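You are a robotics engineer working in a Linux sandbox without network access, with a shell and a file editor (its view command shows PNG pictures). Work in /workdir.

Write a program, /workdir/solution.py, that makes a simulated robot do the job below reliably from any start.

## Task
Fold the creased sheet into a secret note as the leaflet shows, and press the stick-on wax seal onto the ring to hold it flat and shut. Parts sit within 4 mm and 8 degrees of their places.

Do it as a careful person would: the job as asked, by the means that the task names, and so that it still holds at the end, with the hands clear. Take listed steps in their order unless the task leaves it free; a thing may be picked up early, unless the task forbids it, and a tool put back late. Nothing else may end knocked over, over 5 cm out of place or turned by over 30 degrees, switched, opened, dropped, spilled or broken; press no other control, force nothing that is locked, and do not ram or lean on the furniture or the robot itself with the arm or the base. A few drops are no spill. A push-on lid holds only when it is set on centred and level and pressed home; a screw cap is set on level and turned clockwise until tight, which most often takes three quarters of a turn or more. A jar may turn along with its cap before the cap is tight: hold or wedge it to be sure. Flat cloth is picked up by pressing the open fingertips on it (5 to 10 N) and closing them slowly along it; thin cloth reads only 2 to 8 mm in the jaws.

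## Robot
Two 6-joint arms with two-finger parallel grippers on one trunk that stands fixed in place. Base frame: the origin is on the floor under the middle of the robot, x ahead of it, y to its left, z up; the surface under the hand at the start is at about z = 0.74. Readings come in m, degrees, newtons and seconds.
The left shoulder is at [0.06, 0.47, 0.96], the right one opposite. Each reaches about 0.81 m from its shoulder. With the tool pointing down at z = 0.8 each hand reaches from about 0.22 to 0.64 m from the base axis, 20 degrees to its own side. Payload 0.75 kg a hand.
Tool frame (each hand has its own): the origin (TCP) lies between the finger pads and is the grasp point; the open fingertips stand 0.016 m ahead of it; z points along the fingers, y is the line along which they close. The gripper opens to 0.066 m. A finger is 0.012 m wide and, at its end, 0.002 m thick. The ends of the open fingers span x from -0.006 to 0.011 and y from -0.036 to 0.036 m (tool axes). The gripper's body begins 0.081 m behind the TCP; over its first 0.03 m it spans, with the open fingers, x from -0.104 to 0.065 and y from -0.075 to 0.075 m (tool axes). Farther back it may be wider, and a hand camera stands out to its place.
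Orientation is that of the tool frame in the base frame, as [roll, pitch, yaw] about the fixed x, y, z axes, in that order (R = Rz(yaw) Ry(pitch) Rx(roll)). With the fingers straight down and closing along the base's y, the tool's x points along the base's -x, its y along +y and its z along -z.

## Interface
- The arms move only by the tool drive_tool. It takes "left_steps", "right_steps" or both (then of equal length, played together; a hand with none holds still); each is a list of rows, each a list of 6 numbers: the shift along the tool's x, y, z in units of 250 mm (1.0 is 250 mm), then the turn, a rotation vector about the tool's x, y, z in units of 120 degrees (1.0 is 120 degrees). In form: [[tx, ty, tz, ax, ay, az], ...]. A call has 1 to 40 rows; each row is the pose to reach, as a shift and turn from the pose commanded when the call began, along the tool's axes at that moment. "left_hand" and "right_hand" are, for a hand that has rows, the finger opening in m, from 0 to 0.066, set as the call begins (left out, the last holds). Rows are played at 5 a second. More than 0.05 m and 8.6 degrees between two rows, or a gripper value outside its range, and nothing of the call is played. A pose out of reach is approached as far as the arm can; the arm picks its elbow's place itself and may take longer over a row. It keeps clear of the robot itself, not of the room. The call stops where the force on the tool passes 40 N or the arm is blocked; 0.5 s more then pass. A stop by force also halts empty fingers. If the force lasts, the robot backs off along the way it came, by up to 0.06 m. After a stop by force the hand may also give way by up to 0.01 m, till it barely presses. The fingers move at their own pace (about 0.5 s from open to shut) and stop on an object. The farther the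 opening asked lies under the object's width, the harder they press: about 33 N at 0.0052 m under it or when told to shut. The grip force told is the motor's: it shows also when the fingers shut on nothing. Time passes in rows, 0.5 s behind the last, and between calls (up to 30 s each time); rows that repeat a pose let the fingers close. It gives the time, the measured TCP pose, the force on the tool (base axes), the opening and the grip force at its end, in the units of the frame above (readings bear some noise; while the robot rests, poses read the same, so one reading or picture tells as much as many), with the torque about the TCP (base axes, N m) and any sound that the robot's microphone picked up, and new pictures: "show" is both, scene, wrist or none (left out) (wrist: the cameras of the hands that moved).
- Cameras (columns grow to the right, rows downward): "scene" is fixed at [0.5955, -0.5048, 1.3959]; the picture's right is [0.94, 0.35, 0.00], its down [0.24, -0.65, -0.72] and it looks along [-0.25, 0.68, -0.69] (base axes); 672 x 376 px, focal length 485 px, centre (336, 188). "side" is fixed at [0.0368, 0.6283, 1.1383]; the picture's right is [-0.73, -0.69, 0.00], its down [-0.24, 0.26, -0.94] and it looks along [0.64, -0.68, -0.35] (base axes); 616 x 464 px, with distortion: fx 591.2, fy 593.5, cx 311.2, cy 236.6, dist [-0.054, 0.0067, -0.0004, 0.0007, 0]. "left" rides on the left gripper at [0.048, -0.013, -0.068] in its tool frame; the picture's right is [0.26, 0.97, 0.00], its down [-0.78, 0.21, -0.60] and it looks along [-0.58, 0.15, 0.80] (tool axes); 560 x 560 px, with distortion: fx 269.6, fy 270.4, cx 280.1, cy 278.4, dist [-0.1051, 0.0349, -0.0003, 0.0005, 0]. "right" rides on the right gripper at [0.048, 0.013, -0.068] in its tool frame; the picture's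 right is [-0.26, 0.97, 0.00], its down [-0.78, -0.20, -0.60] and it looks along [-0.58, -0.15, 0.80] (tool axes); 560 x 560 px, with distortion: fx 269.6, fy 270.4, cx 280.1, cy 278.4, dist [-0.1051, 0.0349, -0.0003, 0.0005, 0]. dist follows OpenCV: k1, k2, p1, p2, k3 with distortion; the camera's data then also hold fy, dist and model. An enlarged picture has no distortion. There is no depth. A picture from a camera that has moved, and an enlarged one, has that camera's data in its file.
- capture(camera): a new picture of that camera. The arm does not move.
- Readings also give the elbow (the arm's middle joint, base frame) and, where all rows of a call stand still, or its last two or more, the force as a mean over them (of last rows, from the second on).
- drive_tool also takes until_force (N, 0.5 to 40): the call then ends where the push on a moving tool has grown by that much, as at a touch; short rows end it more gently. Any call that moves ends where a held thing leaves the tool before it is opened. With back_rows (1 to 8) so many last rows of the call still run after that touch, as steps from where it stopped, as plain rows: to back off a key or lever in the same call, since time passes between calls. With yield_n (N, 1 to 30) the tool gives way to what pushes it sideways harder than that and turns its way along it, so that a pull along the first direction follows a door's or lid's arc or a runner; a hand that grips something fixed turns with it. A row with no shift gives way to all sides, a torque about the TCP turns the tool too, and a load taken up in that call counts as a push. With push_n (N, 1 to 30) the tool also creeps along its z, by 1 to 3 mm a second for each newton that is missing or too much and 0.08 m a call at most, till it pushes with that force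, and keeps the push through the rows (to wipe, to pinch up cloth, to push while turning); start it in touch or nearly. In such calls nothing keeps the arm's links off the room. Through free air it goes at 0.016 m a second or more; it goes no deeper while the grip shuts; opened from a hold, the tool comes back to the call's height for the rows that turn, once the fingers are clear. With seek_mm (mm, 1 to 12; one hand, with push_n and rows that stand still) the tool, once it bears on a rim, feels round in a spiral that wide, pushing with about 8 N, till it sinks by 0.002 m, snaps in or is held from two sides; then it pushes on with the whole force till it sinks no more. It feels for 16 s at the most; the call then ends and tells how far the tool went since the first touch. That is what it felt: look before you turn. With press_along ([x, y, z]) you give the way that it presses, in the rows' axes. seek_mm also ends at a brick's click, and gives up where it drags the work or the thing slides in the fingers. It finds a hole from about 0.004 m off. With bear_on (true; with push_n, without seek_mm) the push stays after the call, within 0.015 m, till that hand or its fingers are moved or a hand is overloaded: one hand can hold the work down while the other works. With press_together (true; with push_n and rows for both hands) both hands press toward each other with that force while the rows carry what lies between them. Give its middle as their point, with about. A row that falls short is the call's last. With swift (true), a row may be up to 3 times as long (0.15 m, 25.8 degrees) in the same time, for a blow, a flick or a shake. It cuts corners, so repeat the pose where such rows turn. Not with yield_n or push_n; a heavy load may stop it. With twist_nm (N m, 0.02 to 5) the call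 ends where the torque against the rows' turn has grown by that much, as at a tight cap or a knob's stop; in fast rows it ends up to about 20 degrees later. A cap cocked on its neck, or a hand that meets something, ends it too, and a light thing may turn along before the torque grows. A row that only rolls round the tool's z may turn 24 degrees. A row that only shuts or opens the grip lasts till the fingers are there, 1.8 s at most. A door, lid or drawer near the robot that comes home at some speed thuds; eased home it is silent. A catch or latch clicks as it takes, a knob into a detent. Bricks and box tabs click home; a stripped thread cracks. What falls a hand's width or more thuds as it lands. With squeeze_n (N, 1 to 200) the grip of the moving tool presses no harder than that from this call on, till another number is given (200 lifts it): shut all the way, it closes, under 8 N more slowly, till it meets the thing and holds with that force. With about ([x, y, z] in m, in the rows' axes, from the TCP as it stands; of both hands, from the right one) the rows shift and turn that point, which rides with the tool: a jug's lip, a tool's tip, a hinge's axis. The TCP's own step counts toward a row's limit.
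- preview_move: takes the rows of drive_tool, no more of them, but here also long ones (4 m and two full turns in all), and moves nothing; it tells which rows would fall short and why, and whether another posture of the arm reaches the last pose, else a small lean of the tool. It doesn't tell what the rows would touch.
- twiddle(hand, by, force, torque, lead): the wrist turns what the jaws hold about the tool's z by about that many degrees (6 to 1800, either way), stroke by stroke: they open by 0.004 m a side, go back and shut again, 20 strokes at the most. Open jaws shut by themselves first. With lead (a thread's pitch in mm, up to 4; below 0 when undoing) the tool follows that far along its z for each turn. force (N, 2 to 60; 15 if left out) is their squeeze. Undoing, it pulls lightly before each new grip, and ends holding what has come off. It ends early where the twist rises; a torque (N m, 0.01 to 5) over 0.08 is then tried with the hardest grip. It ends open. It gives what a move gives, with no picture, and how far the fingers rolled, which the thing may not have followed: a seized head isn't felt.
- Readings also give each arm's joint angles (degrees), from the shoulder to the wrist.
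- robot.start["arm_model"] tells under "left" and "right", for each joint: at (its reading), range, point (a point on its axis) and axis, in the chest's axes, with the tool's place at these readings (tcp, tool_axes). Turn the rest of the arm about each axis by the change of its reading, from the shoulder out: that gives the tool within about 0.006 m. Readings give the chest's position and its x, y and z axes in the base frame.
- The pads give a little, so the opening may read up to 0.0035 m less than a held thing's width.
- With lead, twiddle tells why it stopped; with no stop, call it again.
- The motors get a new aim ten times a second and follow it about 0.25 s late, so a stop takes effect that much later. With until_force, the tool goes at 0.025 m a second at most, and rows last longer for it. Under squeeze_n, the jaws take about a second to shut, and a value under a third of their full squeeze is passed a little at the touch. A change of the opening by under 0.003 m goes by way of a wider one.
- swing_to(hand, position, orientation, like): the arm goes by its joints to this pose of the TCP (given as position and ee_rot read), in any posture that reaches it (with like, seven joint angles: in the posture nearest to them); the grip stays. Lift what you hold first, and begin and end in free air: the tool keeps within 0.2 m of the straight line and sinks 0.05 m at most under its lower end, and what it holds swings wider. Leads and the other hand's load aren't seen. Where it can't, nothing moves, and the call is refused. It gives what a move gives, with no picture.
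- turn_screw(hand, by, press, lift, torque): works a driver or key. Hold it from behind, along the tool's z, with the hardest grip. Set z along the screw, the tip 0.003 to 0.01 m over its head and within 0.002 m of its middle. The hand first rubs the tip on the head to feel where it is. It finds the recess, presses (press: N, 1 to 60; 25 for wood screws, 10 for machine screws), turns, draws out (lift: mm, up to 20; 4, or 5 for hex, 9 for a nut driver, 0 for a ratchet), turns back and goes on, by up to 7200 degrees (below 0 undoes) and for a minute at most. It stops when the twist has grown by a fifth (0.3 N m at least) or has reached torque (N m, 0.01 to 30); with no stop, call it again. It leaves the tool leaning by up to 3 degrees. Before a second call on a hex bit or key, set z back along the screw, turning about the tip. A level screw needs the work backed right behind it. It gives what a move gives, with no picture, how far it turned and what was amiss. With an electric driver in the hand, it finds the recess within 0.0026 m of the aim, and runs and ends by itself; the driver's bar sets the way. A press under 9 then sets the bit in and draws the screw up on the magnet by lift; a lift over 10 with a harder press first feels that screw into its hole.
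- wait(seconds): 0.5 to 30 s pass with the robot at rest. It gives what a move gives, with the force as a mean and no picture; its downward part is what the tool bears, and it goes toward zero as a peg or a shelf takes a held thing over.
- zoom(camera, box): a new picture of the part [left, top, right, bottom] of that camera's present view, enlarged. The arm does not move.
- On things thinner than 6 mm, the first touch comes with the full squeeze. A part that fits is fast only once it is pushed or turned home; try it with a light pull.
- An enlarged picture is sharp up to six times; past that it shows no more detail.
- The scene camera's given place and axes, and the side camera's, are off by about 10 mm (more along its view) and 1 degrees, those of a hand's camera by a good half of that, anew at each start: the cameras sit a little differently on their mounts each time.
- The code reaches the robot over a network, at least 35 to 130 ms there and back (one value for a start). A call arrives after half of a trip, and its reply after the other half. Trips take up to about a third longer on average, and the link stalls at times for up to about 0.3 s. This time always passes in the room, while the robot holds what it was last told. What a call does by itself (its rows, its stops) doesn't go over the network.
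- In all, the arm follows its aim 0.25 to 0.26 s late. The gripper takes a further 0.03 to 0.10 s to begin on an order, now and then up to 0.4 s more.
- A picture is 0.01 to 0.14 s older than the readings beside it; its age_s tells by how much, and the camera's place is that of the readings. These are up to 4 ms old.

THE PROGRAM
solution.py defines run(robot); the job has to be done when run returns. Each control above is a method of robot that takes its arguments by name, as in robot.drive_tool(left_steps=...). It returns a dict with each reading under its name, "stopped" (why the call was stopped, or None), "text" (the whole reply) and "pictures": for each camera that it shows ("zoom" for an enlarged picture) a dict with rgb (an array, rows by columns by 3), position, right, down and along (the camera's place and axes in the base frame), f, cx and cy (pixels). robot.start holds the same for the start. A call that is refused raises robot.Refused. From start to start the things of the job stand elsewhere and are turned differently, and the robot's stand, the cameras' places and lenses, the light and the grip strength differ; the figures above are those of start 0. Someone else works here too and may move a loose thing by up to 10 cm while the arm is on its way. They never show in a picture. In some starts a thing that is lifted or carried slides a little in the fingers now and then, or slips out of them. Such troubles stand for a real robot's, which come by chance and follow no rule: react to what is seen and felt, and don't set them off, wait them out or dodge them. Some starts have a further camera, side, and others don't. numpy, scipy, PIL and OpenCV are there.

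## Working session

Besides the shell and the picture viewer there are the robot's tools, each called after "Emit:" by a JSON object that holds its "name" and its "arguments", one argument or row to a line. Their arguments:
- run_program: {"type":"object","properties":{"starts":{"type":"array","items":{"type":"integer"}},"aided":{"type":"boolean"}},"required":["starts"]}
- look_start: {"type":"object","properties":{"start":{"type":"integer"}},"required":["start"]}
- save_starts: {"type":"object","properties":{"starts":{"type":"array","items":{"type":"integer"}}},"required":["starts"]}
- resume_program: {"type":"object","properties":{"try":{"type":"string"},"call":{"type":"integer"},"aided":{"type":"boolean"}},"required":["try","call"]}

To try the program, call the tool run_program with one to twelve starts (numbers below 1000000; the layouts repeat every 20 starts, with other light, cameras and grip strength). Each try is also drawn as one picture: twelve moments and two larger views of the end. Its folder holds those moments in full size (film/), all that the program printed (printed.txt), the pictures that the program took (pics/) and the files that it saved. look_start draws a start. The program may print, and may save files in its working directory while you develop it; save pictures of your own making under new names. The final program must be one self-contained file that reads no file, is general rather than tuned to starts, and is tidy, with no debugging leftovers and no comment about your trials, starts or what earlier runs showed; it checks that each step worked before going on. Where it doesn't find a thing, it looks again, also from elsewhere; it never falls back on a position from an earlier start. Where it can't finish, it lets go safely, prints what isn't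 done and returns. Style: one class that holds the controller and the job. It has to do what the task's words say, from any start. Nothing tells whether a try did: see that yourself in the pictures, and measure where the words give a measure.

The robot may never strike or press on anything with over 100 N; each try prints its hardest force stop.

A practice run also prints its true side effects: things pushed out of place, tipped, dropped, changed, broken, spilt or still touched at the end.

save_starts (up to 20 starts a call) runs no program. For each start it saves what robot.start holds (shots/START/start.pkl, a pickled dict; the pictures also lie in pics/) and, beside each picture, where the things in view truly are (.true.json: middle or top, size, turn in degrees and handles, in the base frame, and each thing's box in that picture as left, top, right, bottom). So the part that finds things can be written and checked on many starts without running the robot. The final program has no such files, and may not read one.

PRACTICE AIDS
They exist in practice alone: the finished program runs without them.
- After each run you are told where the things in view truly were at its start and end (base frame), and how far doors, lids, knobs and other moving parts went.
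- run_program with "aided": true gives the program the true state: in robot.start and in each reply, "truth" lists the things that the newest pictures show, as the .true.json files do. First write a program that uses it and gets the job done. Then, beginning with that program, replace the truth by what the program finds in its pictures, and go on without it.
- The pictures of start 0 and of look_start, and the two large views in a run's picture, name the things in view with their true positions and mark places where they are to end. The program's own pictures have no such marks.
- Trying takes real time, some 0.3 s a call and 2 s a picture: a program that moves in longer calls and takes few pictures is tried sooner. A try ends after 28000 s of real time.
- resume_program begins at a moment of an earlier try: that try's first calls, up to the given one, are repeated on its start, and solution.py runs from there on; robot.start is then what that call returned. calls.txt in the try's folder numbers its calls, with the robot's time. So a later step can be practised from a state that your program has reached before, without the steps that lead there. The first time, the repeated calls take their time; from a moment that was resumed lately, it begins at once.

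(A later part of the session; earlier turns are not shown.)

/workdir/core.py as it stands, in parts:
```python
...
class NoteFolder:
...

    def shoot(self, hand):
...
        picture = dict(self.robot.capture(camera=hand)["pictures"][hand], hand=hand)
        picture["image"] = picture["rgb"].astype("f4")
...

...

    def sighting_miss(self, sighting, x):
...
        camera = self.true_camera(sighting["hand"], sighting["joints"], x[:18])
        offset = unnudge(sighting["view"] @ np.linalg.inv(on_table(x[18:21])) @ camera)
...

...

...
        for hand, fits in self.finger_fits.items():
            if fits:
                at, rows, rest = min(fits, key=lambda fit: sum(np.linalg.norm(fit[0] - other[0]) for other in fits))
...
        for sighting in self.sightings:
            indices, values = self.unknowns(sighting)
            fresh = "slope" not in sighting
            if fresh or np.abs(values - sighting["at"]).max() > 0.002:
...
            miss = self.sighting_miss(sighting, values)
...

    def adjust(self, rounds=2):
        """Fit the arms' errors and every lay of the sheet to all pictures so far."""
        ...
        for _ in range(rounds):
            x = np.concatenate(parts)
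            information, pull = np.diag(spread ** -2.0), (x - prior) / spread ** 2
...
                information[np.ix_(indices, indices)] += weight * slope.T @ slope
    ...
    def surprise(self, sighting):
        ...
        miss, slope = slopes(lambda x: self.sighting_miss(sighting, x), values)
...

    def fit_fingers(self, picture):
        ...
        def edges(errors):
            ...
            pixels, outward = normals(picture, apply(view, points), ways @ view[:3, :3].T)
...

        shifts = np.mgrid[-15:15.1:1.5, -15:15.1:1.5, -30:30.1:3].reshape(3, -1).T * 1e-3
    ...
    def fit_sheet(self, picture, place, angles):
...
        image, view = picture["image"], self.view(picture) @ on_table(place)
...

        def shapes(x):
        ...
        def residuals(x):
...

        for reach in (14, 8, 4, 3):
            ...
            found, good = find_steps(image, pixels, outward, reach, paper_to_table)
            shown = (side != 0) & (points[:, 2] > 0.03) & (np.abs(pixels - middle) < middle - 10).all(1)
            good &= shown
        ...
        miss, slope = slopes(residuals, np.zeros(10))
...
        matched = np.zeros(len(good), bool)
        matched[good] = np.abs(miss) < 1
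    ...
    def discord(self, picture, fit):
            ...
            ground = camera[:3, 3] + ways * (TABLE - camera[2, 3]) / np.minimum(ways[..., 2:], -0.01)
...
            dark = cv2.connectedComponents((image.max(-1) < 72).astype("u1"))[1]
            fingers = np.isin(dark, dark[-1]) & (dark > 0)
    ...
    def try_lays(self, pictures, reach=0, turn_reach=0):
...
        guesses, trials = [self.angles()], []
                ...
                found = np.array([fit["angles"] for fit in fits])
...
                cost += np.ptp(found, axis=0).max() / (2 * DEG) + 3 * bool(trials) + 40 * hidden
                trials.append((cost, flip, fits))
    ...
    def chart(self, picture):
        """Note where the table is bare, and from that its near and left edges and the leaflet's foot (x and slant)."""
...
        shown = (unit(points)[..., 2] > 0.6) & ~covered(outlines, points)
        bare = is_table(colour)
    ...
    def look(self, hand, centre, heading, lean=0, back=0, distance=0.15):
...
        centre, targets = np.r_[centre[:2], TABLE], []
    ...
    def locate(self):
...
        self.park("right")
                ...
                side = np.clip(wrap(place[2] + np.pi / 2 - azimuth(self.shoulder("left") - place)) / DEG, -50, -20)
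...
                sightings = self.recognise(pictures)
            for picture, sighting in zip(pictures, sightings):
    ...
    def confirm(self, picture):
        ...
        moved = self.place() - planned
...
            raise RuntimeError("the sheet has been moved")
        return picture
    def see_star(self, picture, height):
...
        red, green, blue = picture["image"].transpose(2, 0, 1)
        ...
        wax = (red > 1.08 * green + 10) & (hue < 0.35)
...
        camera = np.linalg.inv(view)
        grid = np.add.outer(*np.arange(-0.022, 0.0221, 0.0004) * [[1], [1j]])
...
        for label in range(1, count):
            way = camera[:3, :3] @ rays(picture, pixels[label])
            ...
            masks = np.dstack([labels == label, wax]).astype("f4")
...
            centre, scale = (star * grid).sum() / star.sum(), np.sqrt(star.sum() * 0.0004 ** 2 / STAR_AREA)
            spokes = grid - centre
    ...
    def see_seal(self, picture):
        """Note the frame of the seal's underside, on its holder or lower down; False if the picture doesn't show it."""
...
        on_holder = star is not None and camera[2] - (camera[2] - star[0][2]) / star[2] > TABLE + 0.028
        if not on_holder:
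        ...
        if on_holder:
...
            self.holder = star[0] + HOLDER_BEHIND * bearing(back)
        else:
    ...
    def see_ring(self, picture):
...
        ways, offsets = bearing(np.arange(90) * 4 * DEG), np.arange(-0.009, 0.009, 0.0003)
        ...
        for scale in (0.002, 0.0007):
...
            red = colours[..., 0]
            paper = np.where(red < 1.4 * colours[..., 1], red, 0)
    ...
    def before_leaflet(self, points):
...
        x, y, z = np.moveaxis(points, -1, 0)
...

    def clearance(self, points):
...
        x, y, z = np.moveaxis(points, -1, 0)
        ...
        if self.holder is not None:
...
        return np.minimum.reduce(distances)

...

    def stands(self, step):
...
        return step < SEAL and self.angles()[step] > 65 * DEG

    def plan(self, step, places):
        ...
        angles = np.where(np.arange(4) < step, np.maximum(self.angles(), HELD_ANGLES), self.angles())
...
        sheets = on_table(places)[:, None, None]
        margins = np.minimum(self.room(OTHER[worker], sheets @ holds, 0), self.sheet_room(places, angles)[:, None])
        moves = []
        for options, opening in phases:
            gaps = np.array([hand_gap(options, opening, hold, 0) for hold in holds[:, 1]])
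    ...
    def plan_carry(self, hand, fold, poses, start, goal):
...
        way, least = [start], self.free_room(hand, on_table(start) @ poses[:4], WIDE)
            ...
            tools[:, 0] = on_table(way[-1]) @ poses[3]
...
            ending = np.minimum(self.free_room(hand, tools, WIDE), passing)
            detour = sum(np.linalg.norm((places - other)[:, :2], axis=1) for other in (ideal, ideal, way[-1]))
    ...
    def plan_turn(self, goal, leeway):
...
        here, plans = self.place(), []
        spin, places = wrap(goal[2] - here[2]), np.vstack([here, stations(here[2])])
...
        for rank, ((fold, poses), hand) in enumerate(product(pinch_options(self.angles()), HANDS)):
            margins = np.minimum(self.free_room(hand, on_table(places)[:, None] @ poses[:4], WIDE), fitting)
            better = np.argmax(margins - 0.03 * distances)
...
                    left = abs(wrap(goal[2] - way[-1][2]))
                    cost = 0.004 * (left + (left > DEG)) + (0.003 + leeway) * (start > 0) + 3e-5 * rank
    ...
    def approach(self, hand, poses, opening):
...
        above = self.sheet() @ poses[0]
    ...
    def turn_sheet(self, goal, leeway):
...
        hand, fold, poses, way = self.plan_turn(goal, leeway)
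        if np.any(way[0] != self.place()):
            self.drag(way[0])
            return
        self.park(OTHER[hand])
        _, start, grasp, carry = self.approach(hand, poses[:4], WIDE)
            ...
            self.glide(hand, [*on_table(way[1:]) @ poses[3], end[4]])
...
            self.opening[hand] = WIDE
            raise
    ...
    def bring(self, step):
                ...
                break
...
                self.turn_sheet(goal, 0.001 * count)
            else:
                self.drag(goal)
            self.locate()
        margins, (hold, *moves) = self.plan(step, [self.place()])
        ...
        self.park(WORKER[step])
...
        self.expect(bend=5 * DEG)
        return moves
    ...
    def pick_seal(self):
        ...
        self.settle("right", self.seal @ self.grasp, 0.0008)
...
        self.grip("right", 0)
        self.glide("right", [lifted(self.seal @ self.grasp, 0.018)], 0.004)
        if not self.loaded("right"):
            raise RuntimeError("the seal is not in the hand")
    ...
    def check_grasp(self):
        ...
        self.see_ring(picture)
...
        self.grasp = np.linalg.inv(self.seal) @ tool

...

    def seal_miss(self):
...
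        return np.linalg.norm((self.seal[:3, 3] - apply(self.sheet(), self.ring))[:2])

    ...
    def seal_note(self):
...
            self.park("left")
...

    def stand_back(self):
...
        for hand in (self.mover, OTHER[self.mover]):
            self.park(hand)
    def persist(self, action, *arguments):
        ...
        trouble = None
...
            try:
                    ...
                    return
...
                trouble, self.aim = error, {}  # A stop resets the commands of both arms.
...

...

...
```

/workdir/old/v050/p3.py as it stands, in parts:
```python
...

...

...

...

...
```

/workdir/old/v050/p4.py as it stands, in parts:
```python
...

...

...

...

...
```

```bash
cd /workdir && cat > tidy2.py <<'E'
def sub(fn,a,b):
    s=open(fn).read(); assert s.count(a)==1,(fn,a,s.count(a)); open(fn,'w').write(s.replace(a,b))
f='p3.py'
sub(f,'''    def shoot(self, hand):
''','''    def shoot(self, hand):
        """A picture from a hand's camera, with the joint readings that go with it."""
''')
sub(f,'''    def sighting_miss(self, sighting, x):
''','''    def sighting_miss(self, sighting, x):
        """A sighting's residuals, given the arm's errors and the sheet's lay."""
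''')
sub(f,'''    def adjust(self, rounds=2):''','''    def terms(self):
        """For the fingers' most typical fit and for each sighting: the unknowns' indices, residuals, slopes, weight."""
        for hand, fits in self.finger_fits.items():
            if fits:
                at, rows, rest = min(fits, key=lambda fit: sum(np.linalg.norm(fit[0] - other[0]) for other in fits))
                yield 18 * HANDS.index(hand) + np.arange(12, 18), rows @ (self.errors[hand][12:] - at) + rest, rows, 1
        for sighting in self.sightings:
            indices, values = self.unknowns(sighting)
            fresh = "slope" not in sighting
            if fresh or np.abs(values - sighting["at"]).max() > 0.002:
                sighting["at"], sighting["slope"] = values, slopes(lambda x: self.sighting_miss(sighting, x), values)[1]
            miss = self.sighting_miss(sighting, values)
            yield indices, miss, sighting["slope"], 1 if fresh else 1 / (1 + miss @ miss / 40)

    def adjust(self, rounds=2):''')
s=open(f).read(); a=s.index('            x, terms = np.concatenate(parts), []'); b=s.index('            information, pull =')
s=s[:a]+'            x = np.concatenate(parts)\n'+s[b:]; open(f,'w').write(s)
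sub(f,'for indices, miss, slope, weight in terms:','for indices, miss, slope, weight in self.terms():')
sub(f,'''        return miss @ np.linalg.solve(np.eye(len(miss)) + slope @ self.covariance[np.ix_(indices, indices)] @ slope.T, miss)
''','''        scatter = np.eye(len(miss)) + slope @ self.covariance[np.ix_(indices, indices)] @ slope.T
        return miss @ np.linalg.solve(scatter, miss)
''')
sub(f,'''            return pixels, outward * np.sign(((pixels - project(picture, apply(view, inside))) * outward).sum(1))[:, None]
''','''            away = pixels - project(picture, apply(view, inside))
            return pixels, outward * np.sign((away * outward).sum(1))[:, None]
''')
sub(f,'''        """Fit the camera's pose and the fold angles to the sheet's outline; counts its points that match and that don't."""''',
'''        """Fit the camera's pose and the fold angles to the sheet's outline; counts the points that match and miss."""''')
sub(f,'''        spread, guess = np.r_[[0.015] * 3, [3 * DEG] * 3, np.sqrt(np.diag(self.covariance)[-4:]) + DEG], np.zeros(10)
''','''        spread = np.r_[[0.015] * 3, [3 * DEG] * 3, np.sqrt(np.diag(self.covariance)[-4:]) + DEG]
        guess, middle = np.zeros(10), np.array(image.shape[1::-1]) / 2
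''')
sub(f,'''            return ((project(picture, EDGE_POINTS[good] @ np.vstack(shapes(x))) - found[good]) * outward[good]).sum(1)
''','''            modelled = project(picture, EDGE_POINTS[good] @ np.vstack(shapes(x)))
            return ((modelled - found[good]) * outward[good]).sum(1)
''')
sub(f,'''(np.abs(pixels - np.array(image.shape[1::-1]) / 2) < 270).all(1)''','''(np.abs(pixels - middle) < middle - 10).all(1)''')
sub(f,'''        rows, rest = condense(slope / np.hypot(0.6, miss)[:, None], miss, 0.6, np.r_[PICTURE_SPREAD, 0.1 * DEG + np.abs(angles) / 200])
''','''        noise = np.r_[PICTURE_SPREAD, 0.1 * DEG + np.abs(angles) / 200]
        rows, rest = condense(slope / np.hypot(0.6, miss)[:, None], miss, 0.6, noise)
''')
sub(f,'''            inside = np.all([ways[..., 2] < -0.2, ground[..., 0] > self.near, ground[..., 1] < self.left, self.clearance(ground) > 0], 0)
''','''            inside = ((ways[..., 2] < -0.2) & (ground[..., 0] > self.near) & (ground[..., 1] < self.left)
                      & (self.clearance(ground) > 0))
''')
sub(f,'''        """Fits of the sheet to all the pictures, with their scores, the best first; a doubted fold may have any angle."""''',
'''        """Fits of the sheet to all the pictures with their costs, the best first; a doubted fold may have any angle."""''')
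sub(f,'''                hidden = self.doubted in (LEFT_CORNER, RIGHT_CORNER) and abs(np.median(found[:, self.doubted]) - 89 * DEG) > 81 * DEG
''','''                hidden = (self.doubted in (LEFT_CORNER, RIGHT_CORNER)
                          and not 8 * DEG <= np.median(found[:, self.doubted]) <= 170 * DEG)
''')
sub(f,'''        outlines = [apply(self.view(picture) @ self.sheet(), shape * (1.07, 1.12, 1)) for shape in panels(self.angles())]
''','''        outlines = [apply(view @ self.sheet(), shape * (1.07, 1.12, 1)) for shape in panels(self.angles())]
''')
sub(f,'''        points = apply(self.view(picture), CHART)
        pixels = project(picture, points)
        colour = sample(picture["image"], pixels)
''','''        view = self.view(picture)
        points = apply(view, CHART)
        colour = sample(picture["image"], project(picture, points))
''')
sub(f,'''        """A picture of a spot on the table, leaning less where room is short; the azimuths count from the shoulder's."""''',
'''        """A picture of a spot on the table, leaning less where room is short; azimuths count from the shoulder's."""''')
sub(f,'''        """Find the sheet with the left hand's camera, from other viewpoints too if need be; look aslant at a doubted fold."""''',
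'''        """Find the sheet with the left hand's camera, from elsewhere too if need be; look aslant at a doubted fold."""''')
sub(f,'''                pictures += [self.look("left", place, side + swing, 46, side + swing, 0.16) for swing in VIEW_SWINGS[self.doubted]]
''','''                for swing in VIEW_SWINGS[self.doubted]:
                    pictures.append(self.look("left", place, side + swing, 46, side + swing, 0.16))
''')
sub(f,'''        if sighting["missed"] > max(20, sighting["matched"] / 2) or np.hypot(*moved[:2]) + 0.1 * abs(wrap(moved[2])) > 0.015:
''','''        distance = np.hypot(*moved[:2]) + 0.1 * abs(wrap(moved[2]))
        if sighting["missed"] > max(20, sighting["matched"] / 2) or distance > 0.015:
''')
sub(f,'''        """The seal's star as if it lay level at a height: its middle, the bearing of a point, its size against the true one."""''',
'''        """The seal's star as if it lay level at a height: its middle, the bearing of a point, its relative size."""''')
sub(f,'''        view, stars, (count, labels, sizes, pixels) = self.view(picture), [], cv2.connectedComponentsWithStats(yellow)
        camera = np.linalg.inv(view)
        grid = np.add.outer(*np.arange(-0.022, 0.0221, 0.0004) * [[1], [1j]])
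''','''        count, labels, sizes, pixels = cv2.connectedComponentsWithStats(yellow)
        view, stars = self.view(picture), []
        camera = np.linalg.inv(view)
        grid = np.add.outer(*np.arange(-0.022, 0.0221, 0.0004) * [[1], [1j]])
        patch = np.dstack([grid.real, grid.imag, np.zeros(grid.shape)])
''')
sub(f,'''            star, rim = sample(masks, project(picture, apply(view, middle + np.dstack([grid.real, grid.imag, 0 * grid.real])))).T
            star, rim = star.T + 1e-9, rim.T
''','''            seen = sample(masks, project(picture, apply(view, middle + patch)))
            star, rim = seen[..., 0] + 1e-9, seen[..., 1]
''')
sub(f,'''        """Note the frame of the seal's underside, on its holder or lower down; False if the picture doesn't show it."""
        star, camera = self.see_star(picture, HOLDER_TOP + SEAL_THICKNESS), np.linalg.inv(self.view(picture))[:3, 3]
''','''        """Note the frame of the seal's underside, on its holder or lower down; False if the picture doesn't show it."""
        view = self.view(picture)
        star, camera = self.see_star(picture, HOLDER_TOP + SEAL_THICKNESS), np.linalg.inv(view)[:3, 3]
''')
sub(f,'''            probes = np.array([(x, y, -SEAL_THICKNESS) for x in (0.03, 0.04, 0.05, 0.06) for y in np.linspace(-0.03, 0.03, 7)]
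                              + [(0.075, y, -SEAL_THICKNESS) for y in np.linspace(-0.03, 0.03, 14)])
            colours = [sample(picture["image"], project(picture, apply(self.view(picture) @ pose(turn(UP * back), star[0]), probes)))
                       for back in backs]
            bare = is_table(np.array(colours))
            back = backs[np.argmax(bare[:, 28:].mean(1) - 2 * bare[:, :28].mean(1))]
''','''            block = list(product((0.03, 0.04, 0.05, 0.06), np.linspace(-0.03, 0.03, 7), [-SEAL_THICKNESS]))
            beyond = list(product([0.075], np.linspace(-0.03, 0.03, 14), [-SEAL_THICKNESS]))
            probes = np.array([apply(view @ pose(turn(UP * back), star[0]), block + beyond) for back in backs])
            bare = is_table(sample(picture["image"], project(picture, probes)))
            back = backs[np.argmax(bare[:, len(block):].mean(1) - 2 * bare[:, :len(block)].mean(1))]
''')
sub(f,'''        """Note the middle of the ring that is printed on the closed note, in the sheet's frame; False if too little shows."""''',
'''        """Note the middle of the ring on the closed note, in the sheet's frame; False if too little of it shows."""''')
sub(f,'''            colours = sample(picture["image"], project(picture, apply(view, centre + (RING_RADIUS + offsets)[:, None] * ways[:, None])))
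''','''            spokes = centre + (RING_RADIUS + offsets)[:, None] * ways[:, None]
            colours = sample(picture["image"], project(picture, apply(view, spokes)))
''')

f='p4.py'
sub(f,'''        return 0.9 * (self.far[0] + self.far[1] * points[..., 1] + LEAFLET_SLOPE * (points[..., 2] - TABLE) - points[..., 0])
''','''        """How far points lie in front of the leaflet."""
        x, y, z = np.moveaxis(points, -1, 0)
        return 0.9 * (self.far[0] + self.far[1] * y + LEAFLET_SLOPE * (z - TABLE) - x)
''')
sub(f,'''        """How far points are from the leaflet, the robot's trunk, the things at the table's side and the seal's holder."""''',
'''        """How far points are from the leaflet, the robot's trunk, the things at the side and the seal's holder."""''')
sub(f,'''            distances.append(outside(np.hypot(x - self.holder[0], y - self.holder[1]) - HOLDER_RADIUS, z - self.holder[2]))
''','''            beside = np.hypot(x - self.holder[0], y - self.holder[1]) - HOLDER_RADIUS
            distances.append(outside(beside, z - self.holder[2]))
''')
sub(f,'''    def stands(self, step):
''','''    def stands(self, step):
        """Whether a step's panel stands high enough to be pushed down."""
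''')
sub(f,'''        phases = list(zip(seal_options() if step == SEAL else (lift_options(step, angles), press_options(step, angles)), (WIDE, 0)))
''','''        first, second = seal_options() if step == SEAL else (lift_options(step, angles), press_options(step, angles))
        phases = [(second, 0)] if self.stands(step) else [(first, WIDE), (second, 0)]
''')
sub(f,'in phases[1:] if self.stands(step) else phases:','in phases:')
sub(f,'''        """The ways on which a pinched sheet can go from a place toward a goal and be let go, each with its least room."""''',
'''        """The ways on which a pinched sheet can go toward a goal and be let go, each with its least room."""''')
sub(f,'''            passing = np.minimum(self.free_room(hand, tools[:, :2], WIDE), np.minimum(self.sheet_room(places, angles), AMPLE))
''','''            fitting = np.minimum(self.sheet_room(places, angles), AMPLE)
            passing = np.minimum(self.free_room(hand, tools[:, :2], WIDE), fitting)
''')
sub(f,'''        """The best pinch to turn the sheet toward a goal, from where it lies or from a better place: hand, fold, poses, way."""''',
'''        """The best pinch to turn the sheet toward a goal, from here or from a better place: hand, fold, poses, way."""''')
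sub(f,'''        distances, fitting = np.linalg.norm(places - here, axis=1), np.minimum(self.sheet_room(places, self.angles()), AMPLE)
''','''        turns = [whole for whole in (spin, spin - np.sign(spin) * 2 * np.pi) if abs(whole) < 3.9]
        distances = np.linalg.norm(places - here, axis=1)
        fitting = np.minimum(self.sheet_room(places, self.angles()), AMPLE)
''')
sub(f,'''            for start, whole in product({0, better * (distances[better] > 0.012)}, (spin, spin - np.sign(spin) * 2 * np.pi)):
                ways = self.plan_carry(hand, fold, poses, places[start], np.r_[goal[:2], here[2] + whole])
                for way, least in ways if abs(whole) < 3.9 else ():
''','''            for start, whole in product({0, better * (distances[better] > 0.012)}, turns):
                for way, least in self.plan_carry(hand, fold, poses, places[start], np.r_[goal[:2], here[2] + whole]):
''')
sub(f,'''        """Go to the first of some poses in the sheet's frame and look between the fingers; gives them in the room's frame."""''',
'''        """Go to the first of some poses in the sheet's frame and look once more; gives them in the room's frame."""''')
sub(f,'''        """Pinch the sheet by hem or flap and carry it round toward a place; or first drag it to where that can be done."""''',
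'''        """Pinch the sheet by hem or flap and carry it round toward a place, or drag it to where that can be done."""''')
sub(f,'''            return self.drag(way[0])
''','''            self.drag(way[0])
            return
''')
sub(f,'''        except RuntimeError:
            self.opening[hand] = WIDE''','''        except self.troubles:
            self.opening[hand] = WIDE''')
sub(f,'''            self.turn_sheet(goal, 0.001 * count) if abs(wrap(goal[2] - self.place()[2])) > DEG else self.drag(goal)
''','''            if abs(wrap(goal[2] - self.place()[2])) > DEG:
                self.turn_sheet(goal, 0.001 * count)
            else:
                self.drag(goal)
''')
sub(f,'''        self.bear(OTHER[WORKER[step]], self.approach(OTHER[WORKER[step]], hold, 0)[1], HOLD_FORCE)
''','''        helper = OTHER[WORKER[step]]
        self.bear(helper, self.approach(helper, hold, 0)[1], HOLD_FORCE)
''')
sub(f,'''        self.grip("right", 0)
        self.glide("right", [lifted(self.seal @ self.grasp, 0.018)], 0.004)
''','''        self.seal_home = self.seal
        self.grip("right", 0)
        self.glide("right", [lifted(self.seal @ self.grasp, 0.018)], 0.004)
''')
sub(f,'''        self.seal = pose(turn(UP * wrap(5 * (star[1] - azimuth(held[:3, 1]))) / 5) @ held[:3, :3], (*star[0][:2], held[2, 3]))
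''','''        twist = wrap(5 * (star[1] - azimuth(held[:3, 1]))) / 5
        self.seal = pose(turn(UP * twist) @ held[:3, :3], (*star[0][:2], held[2, 3]))
''')
sub(f,'''    def seal_miss(self):
''','''    def seal_miss(self):
        """How far the seal is from the ring's middle."""
''')
sub(f,'''        """Hold the hem down, stick the seal on the ring and press it, unless that is done already; True in that case."""
        if self.pressed and self.angles()[HEM] > 175 * DEG:''','''        """Hold the hem down, stick the seal on the ring and press it; True if it holds the note shut already."""
        if self.pressed and self.angles()[HEM] > SEALED_ANGLE:''')
sub(f,'''    def stand_back(self):
''','''    def stand_back(self):
        """Park both hands, first the one that moved last."""
''')
sub(f,'for attempt in range(10):','for attempt in range(ATTEMPTS):')
sub(f,'''            except (RuntimeError, self.robot.Refused) as error:
''','''            except self.troubles as error:
''')
sub(f,'''            self.travel("right", lifted(self.seal @ self.grasp, 0.03), 0)
            self.bear("right", self.seal @ self.grasp, 2)
''','''            self.travel("right", lifted(self.seal_home @ self.grasp, 0.03), 0)
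            self.bear("right", self.seal_home @ self.grasp, 2)
''')
sub(f,'''    def run(self):
        step = FLAP
''','''    def run(self):
        """Make the four folds in the leaflet's order, seal the note and clear the hands."""
        step = FLAP
''')
sub(f,'''                self.persist(self.seal_note) if step == SEAL else self.persist(self.fold, step)
''','''                if step == SEAL:
                    self.persist(self.seal_note)
                else:
                    self.persist(self.fold, step)
''')
sub(f,'''        except (RuntimeError, self.robot.Refused) as trouble:
''','''        except self.troubles as trouble:
''')
E
python3 tidy2.py && ./b.sh && awk 'length>120{print NR":"$0}' core.py; grep -n "Refused" off.py mock.py psim.py dev.py | head
```

```text
mock.py:17:    class Refused(Exception): pass
```

```bash
cd /workdir; ls; cat b.sh; cat dev.py; cat off.py | head -80
```

```text
__pycache__
b.sh
core.py
dev.py
ex1.py
ex2.py
ex3.py
ex4.py
ex5.py
ex6.py
ex7.py
ex8.py
ex9.py
exlib.py
last.sh
lg.sh
mk.sh
mock.py
mont.py
o0.pkl
o0.txt
o1.pkl
o1.txt
off.py
old
p1.py
p2.py
p3.py
p4.py
pics
plt.py
psim.py
runs
shots
sm.sh
solution.py
start0
sum.sh
t1.py
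t10.py
t11.py
t12.py
t13.py
t14.py
t15.py
t16.py
t17.py
t18.py
t19.py
t2.py
t20.py
t21.py
t22.py
t23.py
t24.py
t25.py
t26.py
t27.py
t28.py
t29.py
t3.py
t30.py
t31.py
t32.py
t33.py
t34.py
t35.py
t4.py
t5.py
t6.py
t7.py
t8.py
t9.py
tidy1.py
tidy2.py
top.py
#!/bin/bash
cat p1.py p2.py p3.py p4.py > core.py
cat core.py dev.py $1 > solution.py; python3 -m py_compile solution.py


# ======== dev ========
import pickle,time,builtins,traceback
np.set_printoptions(precision=1,suppress=True,linewidth=170)
_log=open('log.txt','w')
def print(*a): builtins.print(*a,file=_log,flush=True)
NAMES=('front flap','left corner','right corner','hem')
def logged(name,show=lambda s,a,r:'',state=False):
    def method(s,*a,**k):
        try: r=getattr(NoteFolder,name)(s,*a,**k)
        except Exception as e:
            if not getattr(e,'told',0): print('!! t%.0f'%s.reading['t'],name,repr(e)[:200],s.tr(),[l for l in s.reading.get('text','').split('\n') if 'reach' in l or 'stop' in l]); e.told=1
            raise
        text=show(s,a,r)
        if text is not None: print('t%.0f'%s.reading['t'],name,text,s.tr() if state else '')
        return r
    return method
def mm(p): return np.array(p)*[1e3,1e3,1/DEG]
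class Dev(NoteFolder):
    def __init__(s,robot,real=None):
        if real is None: return NoteFolder.__init__(s,robot)
        class R: start=robot
        NoteFolder.__init__(s,R); s.robot=real; s.reading=real.start
    def truth(s): return {t['name']:t for t in (s.reading.get('truth') or [])}
    def tr(s):
        T=s.truth(); o='| T '+' '.join('%.0f'%abs(T['creased sheet '+n]['now']) if 'creased sheet '+n in T else '-' for n in NAMES)
        t=T.get('creased sheet')
        if t: o+=' (%.0f %.0f %.0f)'%(t['centre'][0]*1e3,t['centre'][1]*1e3,t['yaw'])
        return o
    def ts(s):
        t=s.truth().get('stick-on wax seal'); return '| TS %s %s %s'%(t['centre'],t['yaw'],t['tilt']) if t else ''
    def est(s): return 'E %s %s'%((s.angles()/DEG).round(),mm(s.place()).round())
    def cnt(s): return '%d/%d'%(s.lastfit['matched'],s.lastfit['missed'])
    def fit_sheet(s,*a):
        s.lastfit=NoteFolder.fit_sheet(s,*a); return s.lastfit
    def recognise(s,*a):
        if len(a[0])>1 or not s.sightings: s.rec=[{k:v for k,v in p.items() if k!='image'} for p in a[0]]; s.save('rec_%.0f'%s.reading['t']); del s.rec
        r=NoteFolder.recognise(s,*a)
        if r: s.lastfit=r[-1]
        if len(r)>1: print('  views',[('%d/%d'%(g['matched'],g['missed']),(g['angles']/DEG).round().tolist()) for g in r])
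        elif r: pass
        else: print('  not recognised',s.cnt())
        return r
    def take_in(s,p,g):
        g['lay']=len(s.lays)-1; x=s.surprise(g) if s.sightings else 0
        s.sur=x; r=NoteFolder.take_in(s,p,g)
        if r and x: print('  new lay, surprise %.0f'%x,s.cnt(),s.est(),s.tr())
        return r
    def locate(s):
        logged('locate',lambda s,a,r:s.cnt()+' '+s.est(),True)(s)
    def confirm(s,p):
        h=p['hand']; a=s.true_pose(h)[:3,3]-s.sheet()[:3,3]; s.sur=-1
        try: return logged('confirm',lambda s,a,r:None)(s,p)
        finally: print('  confirm',h,s.cnt(),'sur %.0f'%s.sur,'d',(s.true_pose(h)[:3,3]-s.sheet()[:3,3]-a)*1e3)
    calibrate=logged('calibrate',lambda s,a,r:'%s n%d fingers %d far %s near/left %s %s'%(a[0],len(s.sightings),len(s.finger_fits[a[0]]),np.array(s.far)*1e3,np.array([s.near,s.left])*1e3,s.est()),True)
    find_seal=logged('find_seal',lambda s,a,r:'%s z%.0f holder %s %s'%(mm(place_of(s.seal)),s.seal[2,3]*1e3,s.holder is not None and s.holder[:2]*1e3,s.ts()))
    drag=logged('drag',lambda s,a,r:mm(a[0]),True)
    turn_sheet=logged('turn_sheet',lambda s,a,r:'%s -> %s fold %s'%(mm(a[0]),mm(s.place()),s.doubted),True)
    plan_turn=logged('plan_turn',lambda s,a,r:'%s fold %d skew %.0f %s -> %s'%(r[0],r[1],r[2][2][0,2]*60,mm(r[3][0]),mm(r[3][-1])))
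    bring=logged('bring',lambda s,a,r:'%d margin %.1f'%(a[0],1e3*s.plan(a[0],[s.place()])[0][0]),True)
    pick_seal=logged('pick_seal',lambda s,a,r:'%s w %.4f %s'%(mm(place_of(s.seal)),s.reading['right_gripper_width'],s.ts()))
    set_seal=logged('set_seal',lambda s,a,r:'ring %s grasp %s %s'%(s.ring*1e3,mm(place_of(s.grasp)),s.ts()),True)
    check_grasp=logged('check_grasp',lambda s,a,r:'miss %s ring %s z %.1f'%((s.seal[:3,3]-apply(s.sheet(),s.ring))*1e3,s.ring[:2]*1e3,s.seal[2,3]*1e3))
    for _n in ('travel','settle','bear','glide','park','prepare'): locals()[_n]=logged(_n,lambda s,a,r:None)
    def fold(s,step):
        if s.angles()[step]<=FOLDED_ANGLES[step]: s.mark('f%d'%step)
        return logged('fold',lambda s,a,r:None if r else a[0],True)(s,step)
    def seal_note(s):
        s.mark('seal'); return logged('seal_note',lambda s,a,r:'%s miss %.1f %s'%(r,s.seal_miss()*1e3,s.ts()),True)(s)
    def save(s,name): pickle.dump({k:v for k,v in s.__dict__.items() if k not in('robot','reading') and not callable(v)},open(name+'.pkl','wb'))
    def load(s,path): s.__dict__.update(pickle.load(open(path,'rb')))
    def mark(s,name):
        name+='_%.0f'%s.reading['t']; s.save(name); builtins.print('MARK',name,s.reading['t'],file=open('marks.txt','a'))
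def snap(f,*cams):
    for c in cams: f.robot.capture(camera=c)
def resume(robot,start,path):
    f=Dev(pickle.load(open(f'/workdir/shots/{start}/start.pkl','rb')),robot); f.load('/workdir/runs/'+path); f.ring=RING if f.ring is None else f.ring; print('resumed',f.est(),f.tr()); return f
def run(robot):
    t=time.time()
    try: f=Dev(robot); f.run(); print('END t%.0f'%f.reading['t'],f.tr(),f.ts(),'real %.0f'%(time.time()-t))
    except Exception: print(traceback.format_exc()[-900:]); raise

def which(robot,run):
    import glob
    for m in glob.glob('/workdir/runs/%s_*/marks.txt'%run):
        for l in open(m):
            if abs(float(l.split()[2])-robot.start['t'])<0.06:
                k=m.split('/')[-2]; return resume(robot,int(k[9:])%20,k+'/'+l.split()[1]+'.pkl')
    raise Exception('no mark at %s'%robot.start['t'])
def trace(f):
    def settle(h,t,*a):
        NoteFolder.settle(f,h,t,*a); print('   settle',h,(f.true_pose(h)-t)[:3,3]*1e3)
    def push(h,t,*a):
        NoteFolder.push(f,h,t,*a); print('   push',h,(f.true_pose(h)-t)[:3,3]*1e3,f.reading[h+'_contact_force'])
    f.settle=settle; f.push=push
import pickle,json,glob,time,sys
import numpy as np
exec(open('/workdir/core.py').read())
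np.set_printoptions(precision=1,suppress=True,linewidth=170)
def things(s):
    out={}
    for p in sorted(glob.glob(f'/workdir/shots/{s}/pics/*.true.json')):
        for t in json.load(open(p))['things']:
            if t['name']=='grooved post' and 'grooved post' in out and out['grooved post']['centre'][0]<t['centre'][0]: continue
            out[t['name']]=t
    return out
def make(s):
    class R: start=pickle.load(open(f'/workdir/shots/{s}/start.pkl','rb'))
    f=NoteFolder(R); T=things(s); L=T.get('leaflet',{'yaw':0,'centre':[0.70,0.1]}); yaw=(L['yaw']+45)%90-45
    c=np.array(L['centre'][:2])-0.0965*bearing(yaw*DEG)[:2]; sl=-np.tan(yaw*DEG)
    f.far=(c[0]-sl*c[1],sl); f.near=T['grooved post']['centre'][0]-0.115; f.left=0.3 if s!=5 else 0.42
    if 'seal holder' in T: f.holder=np.r_[T['seal holder']['centre'][:2],0.789]
    S=T['creased sheet']; f.expect(np.r_[S['centre'][:2],S['yaw']*DEG],FRESH_ANGLES,0.05)
    return f
def loadrec(s,path):
    f=make(s%20); f.__dict__.update(pickle.load(open(path,'rb')))
    if np.ndim(f.near): f.near=make(s%20).near
    for p in getattr(f,'rec',()): p['image']=p['rgb'].astype('f4')
    return f
from PIL import Image
def loadpic(f,path):
    hand='left' if 'left' in path.split('/')[-1] else 'right'
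    p=dict(json.load(open(path+'.json')),hand=hand); p['rgb']=np.array(Image.open(path+'.png').convert('RGB')); p['image']=p['rgb'].astype('f4')
    tool=camera_pose(p)@np.linalg.inv(f.mount[hand]); L=f.links[hand]
    p['joints']=f.invert(hand,tool,wrap(L['zeros']+L['signs']*posture(f.shoulder(hand),tool)))
    return p
def grid(ims,cols,w=450,out='pics/m.png'):
    ims=[cv2.resize(np.clip(i,0,255).astype('u1'),(w,int(w*i.shape[0]/i.shape[1])),interpolation=cv2.INTER_AREA) for i in ims]
    while len(ims)%cols: ims.append(ims[0]*0)
    Image.fromarray(np.vstack([np.hstack(ims[i:i+cols]) for i in range(0,len(ims),cols)])).save(out)
def overlay(f,p,g,col=(255,0,0),im=None):
    im=p['rgb'].copy() if im is None else im
    for sh in panels(g['angles']):
        q=np.vstack([np.linspace(a,b,8) for a,b in zip(sh,np.roll(sh,-1,0))])
        cv2.polylines(im,[project(p,apply(g['view'],q)).round().astype('i4')],True,col,1)
    return im
```

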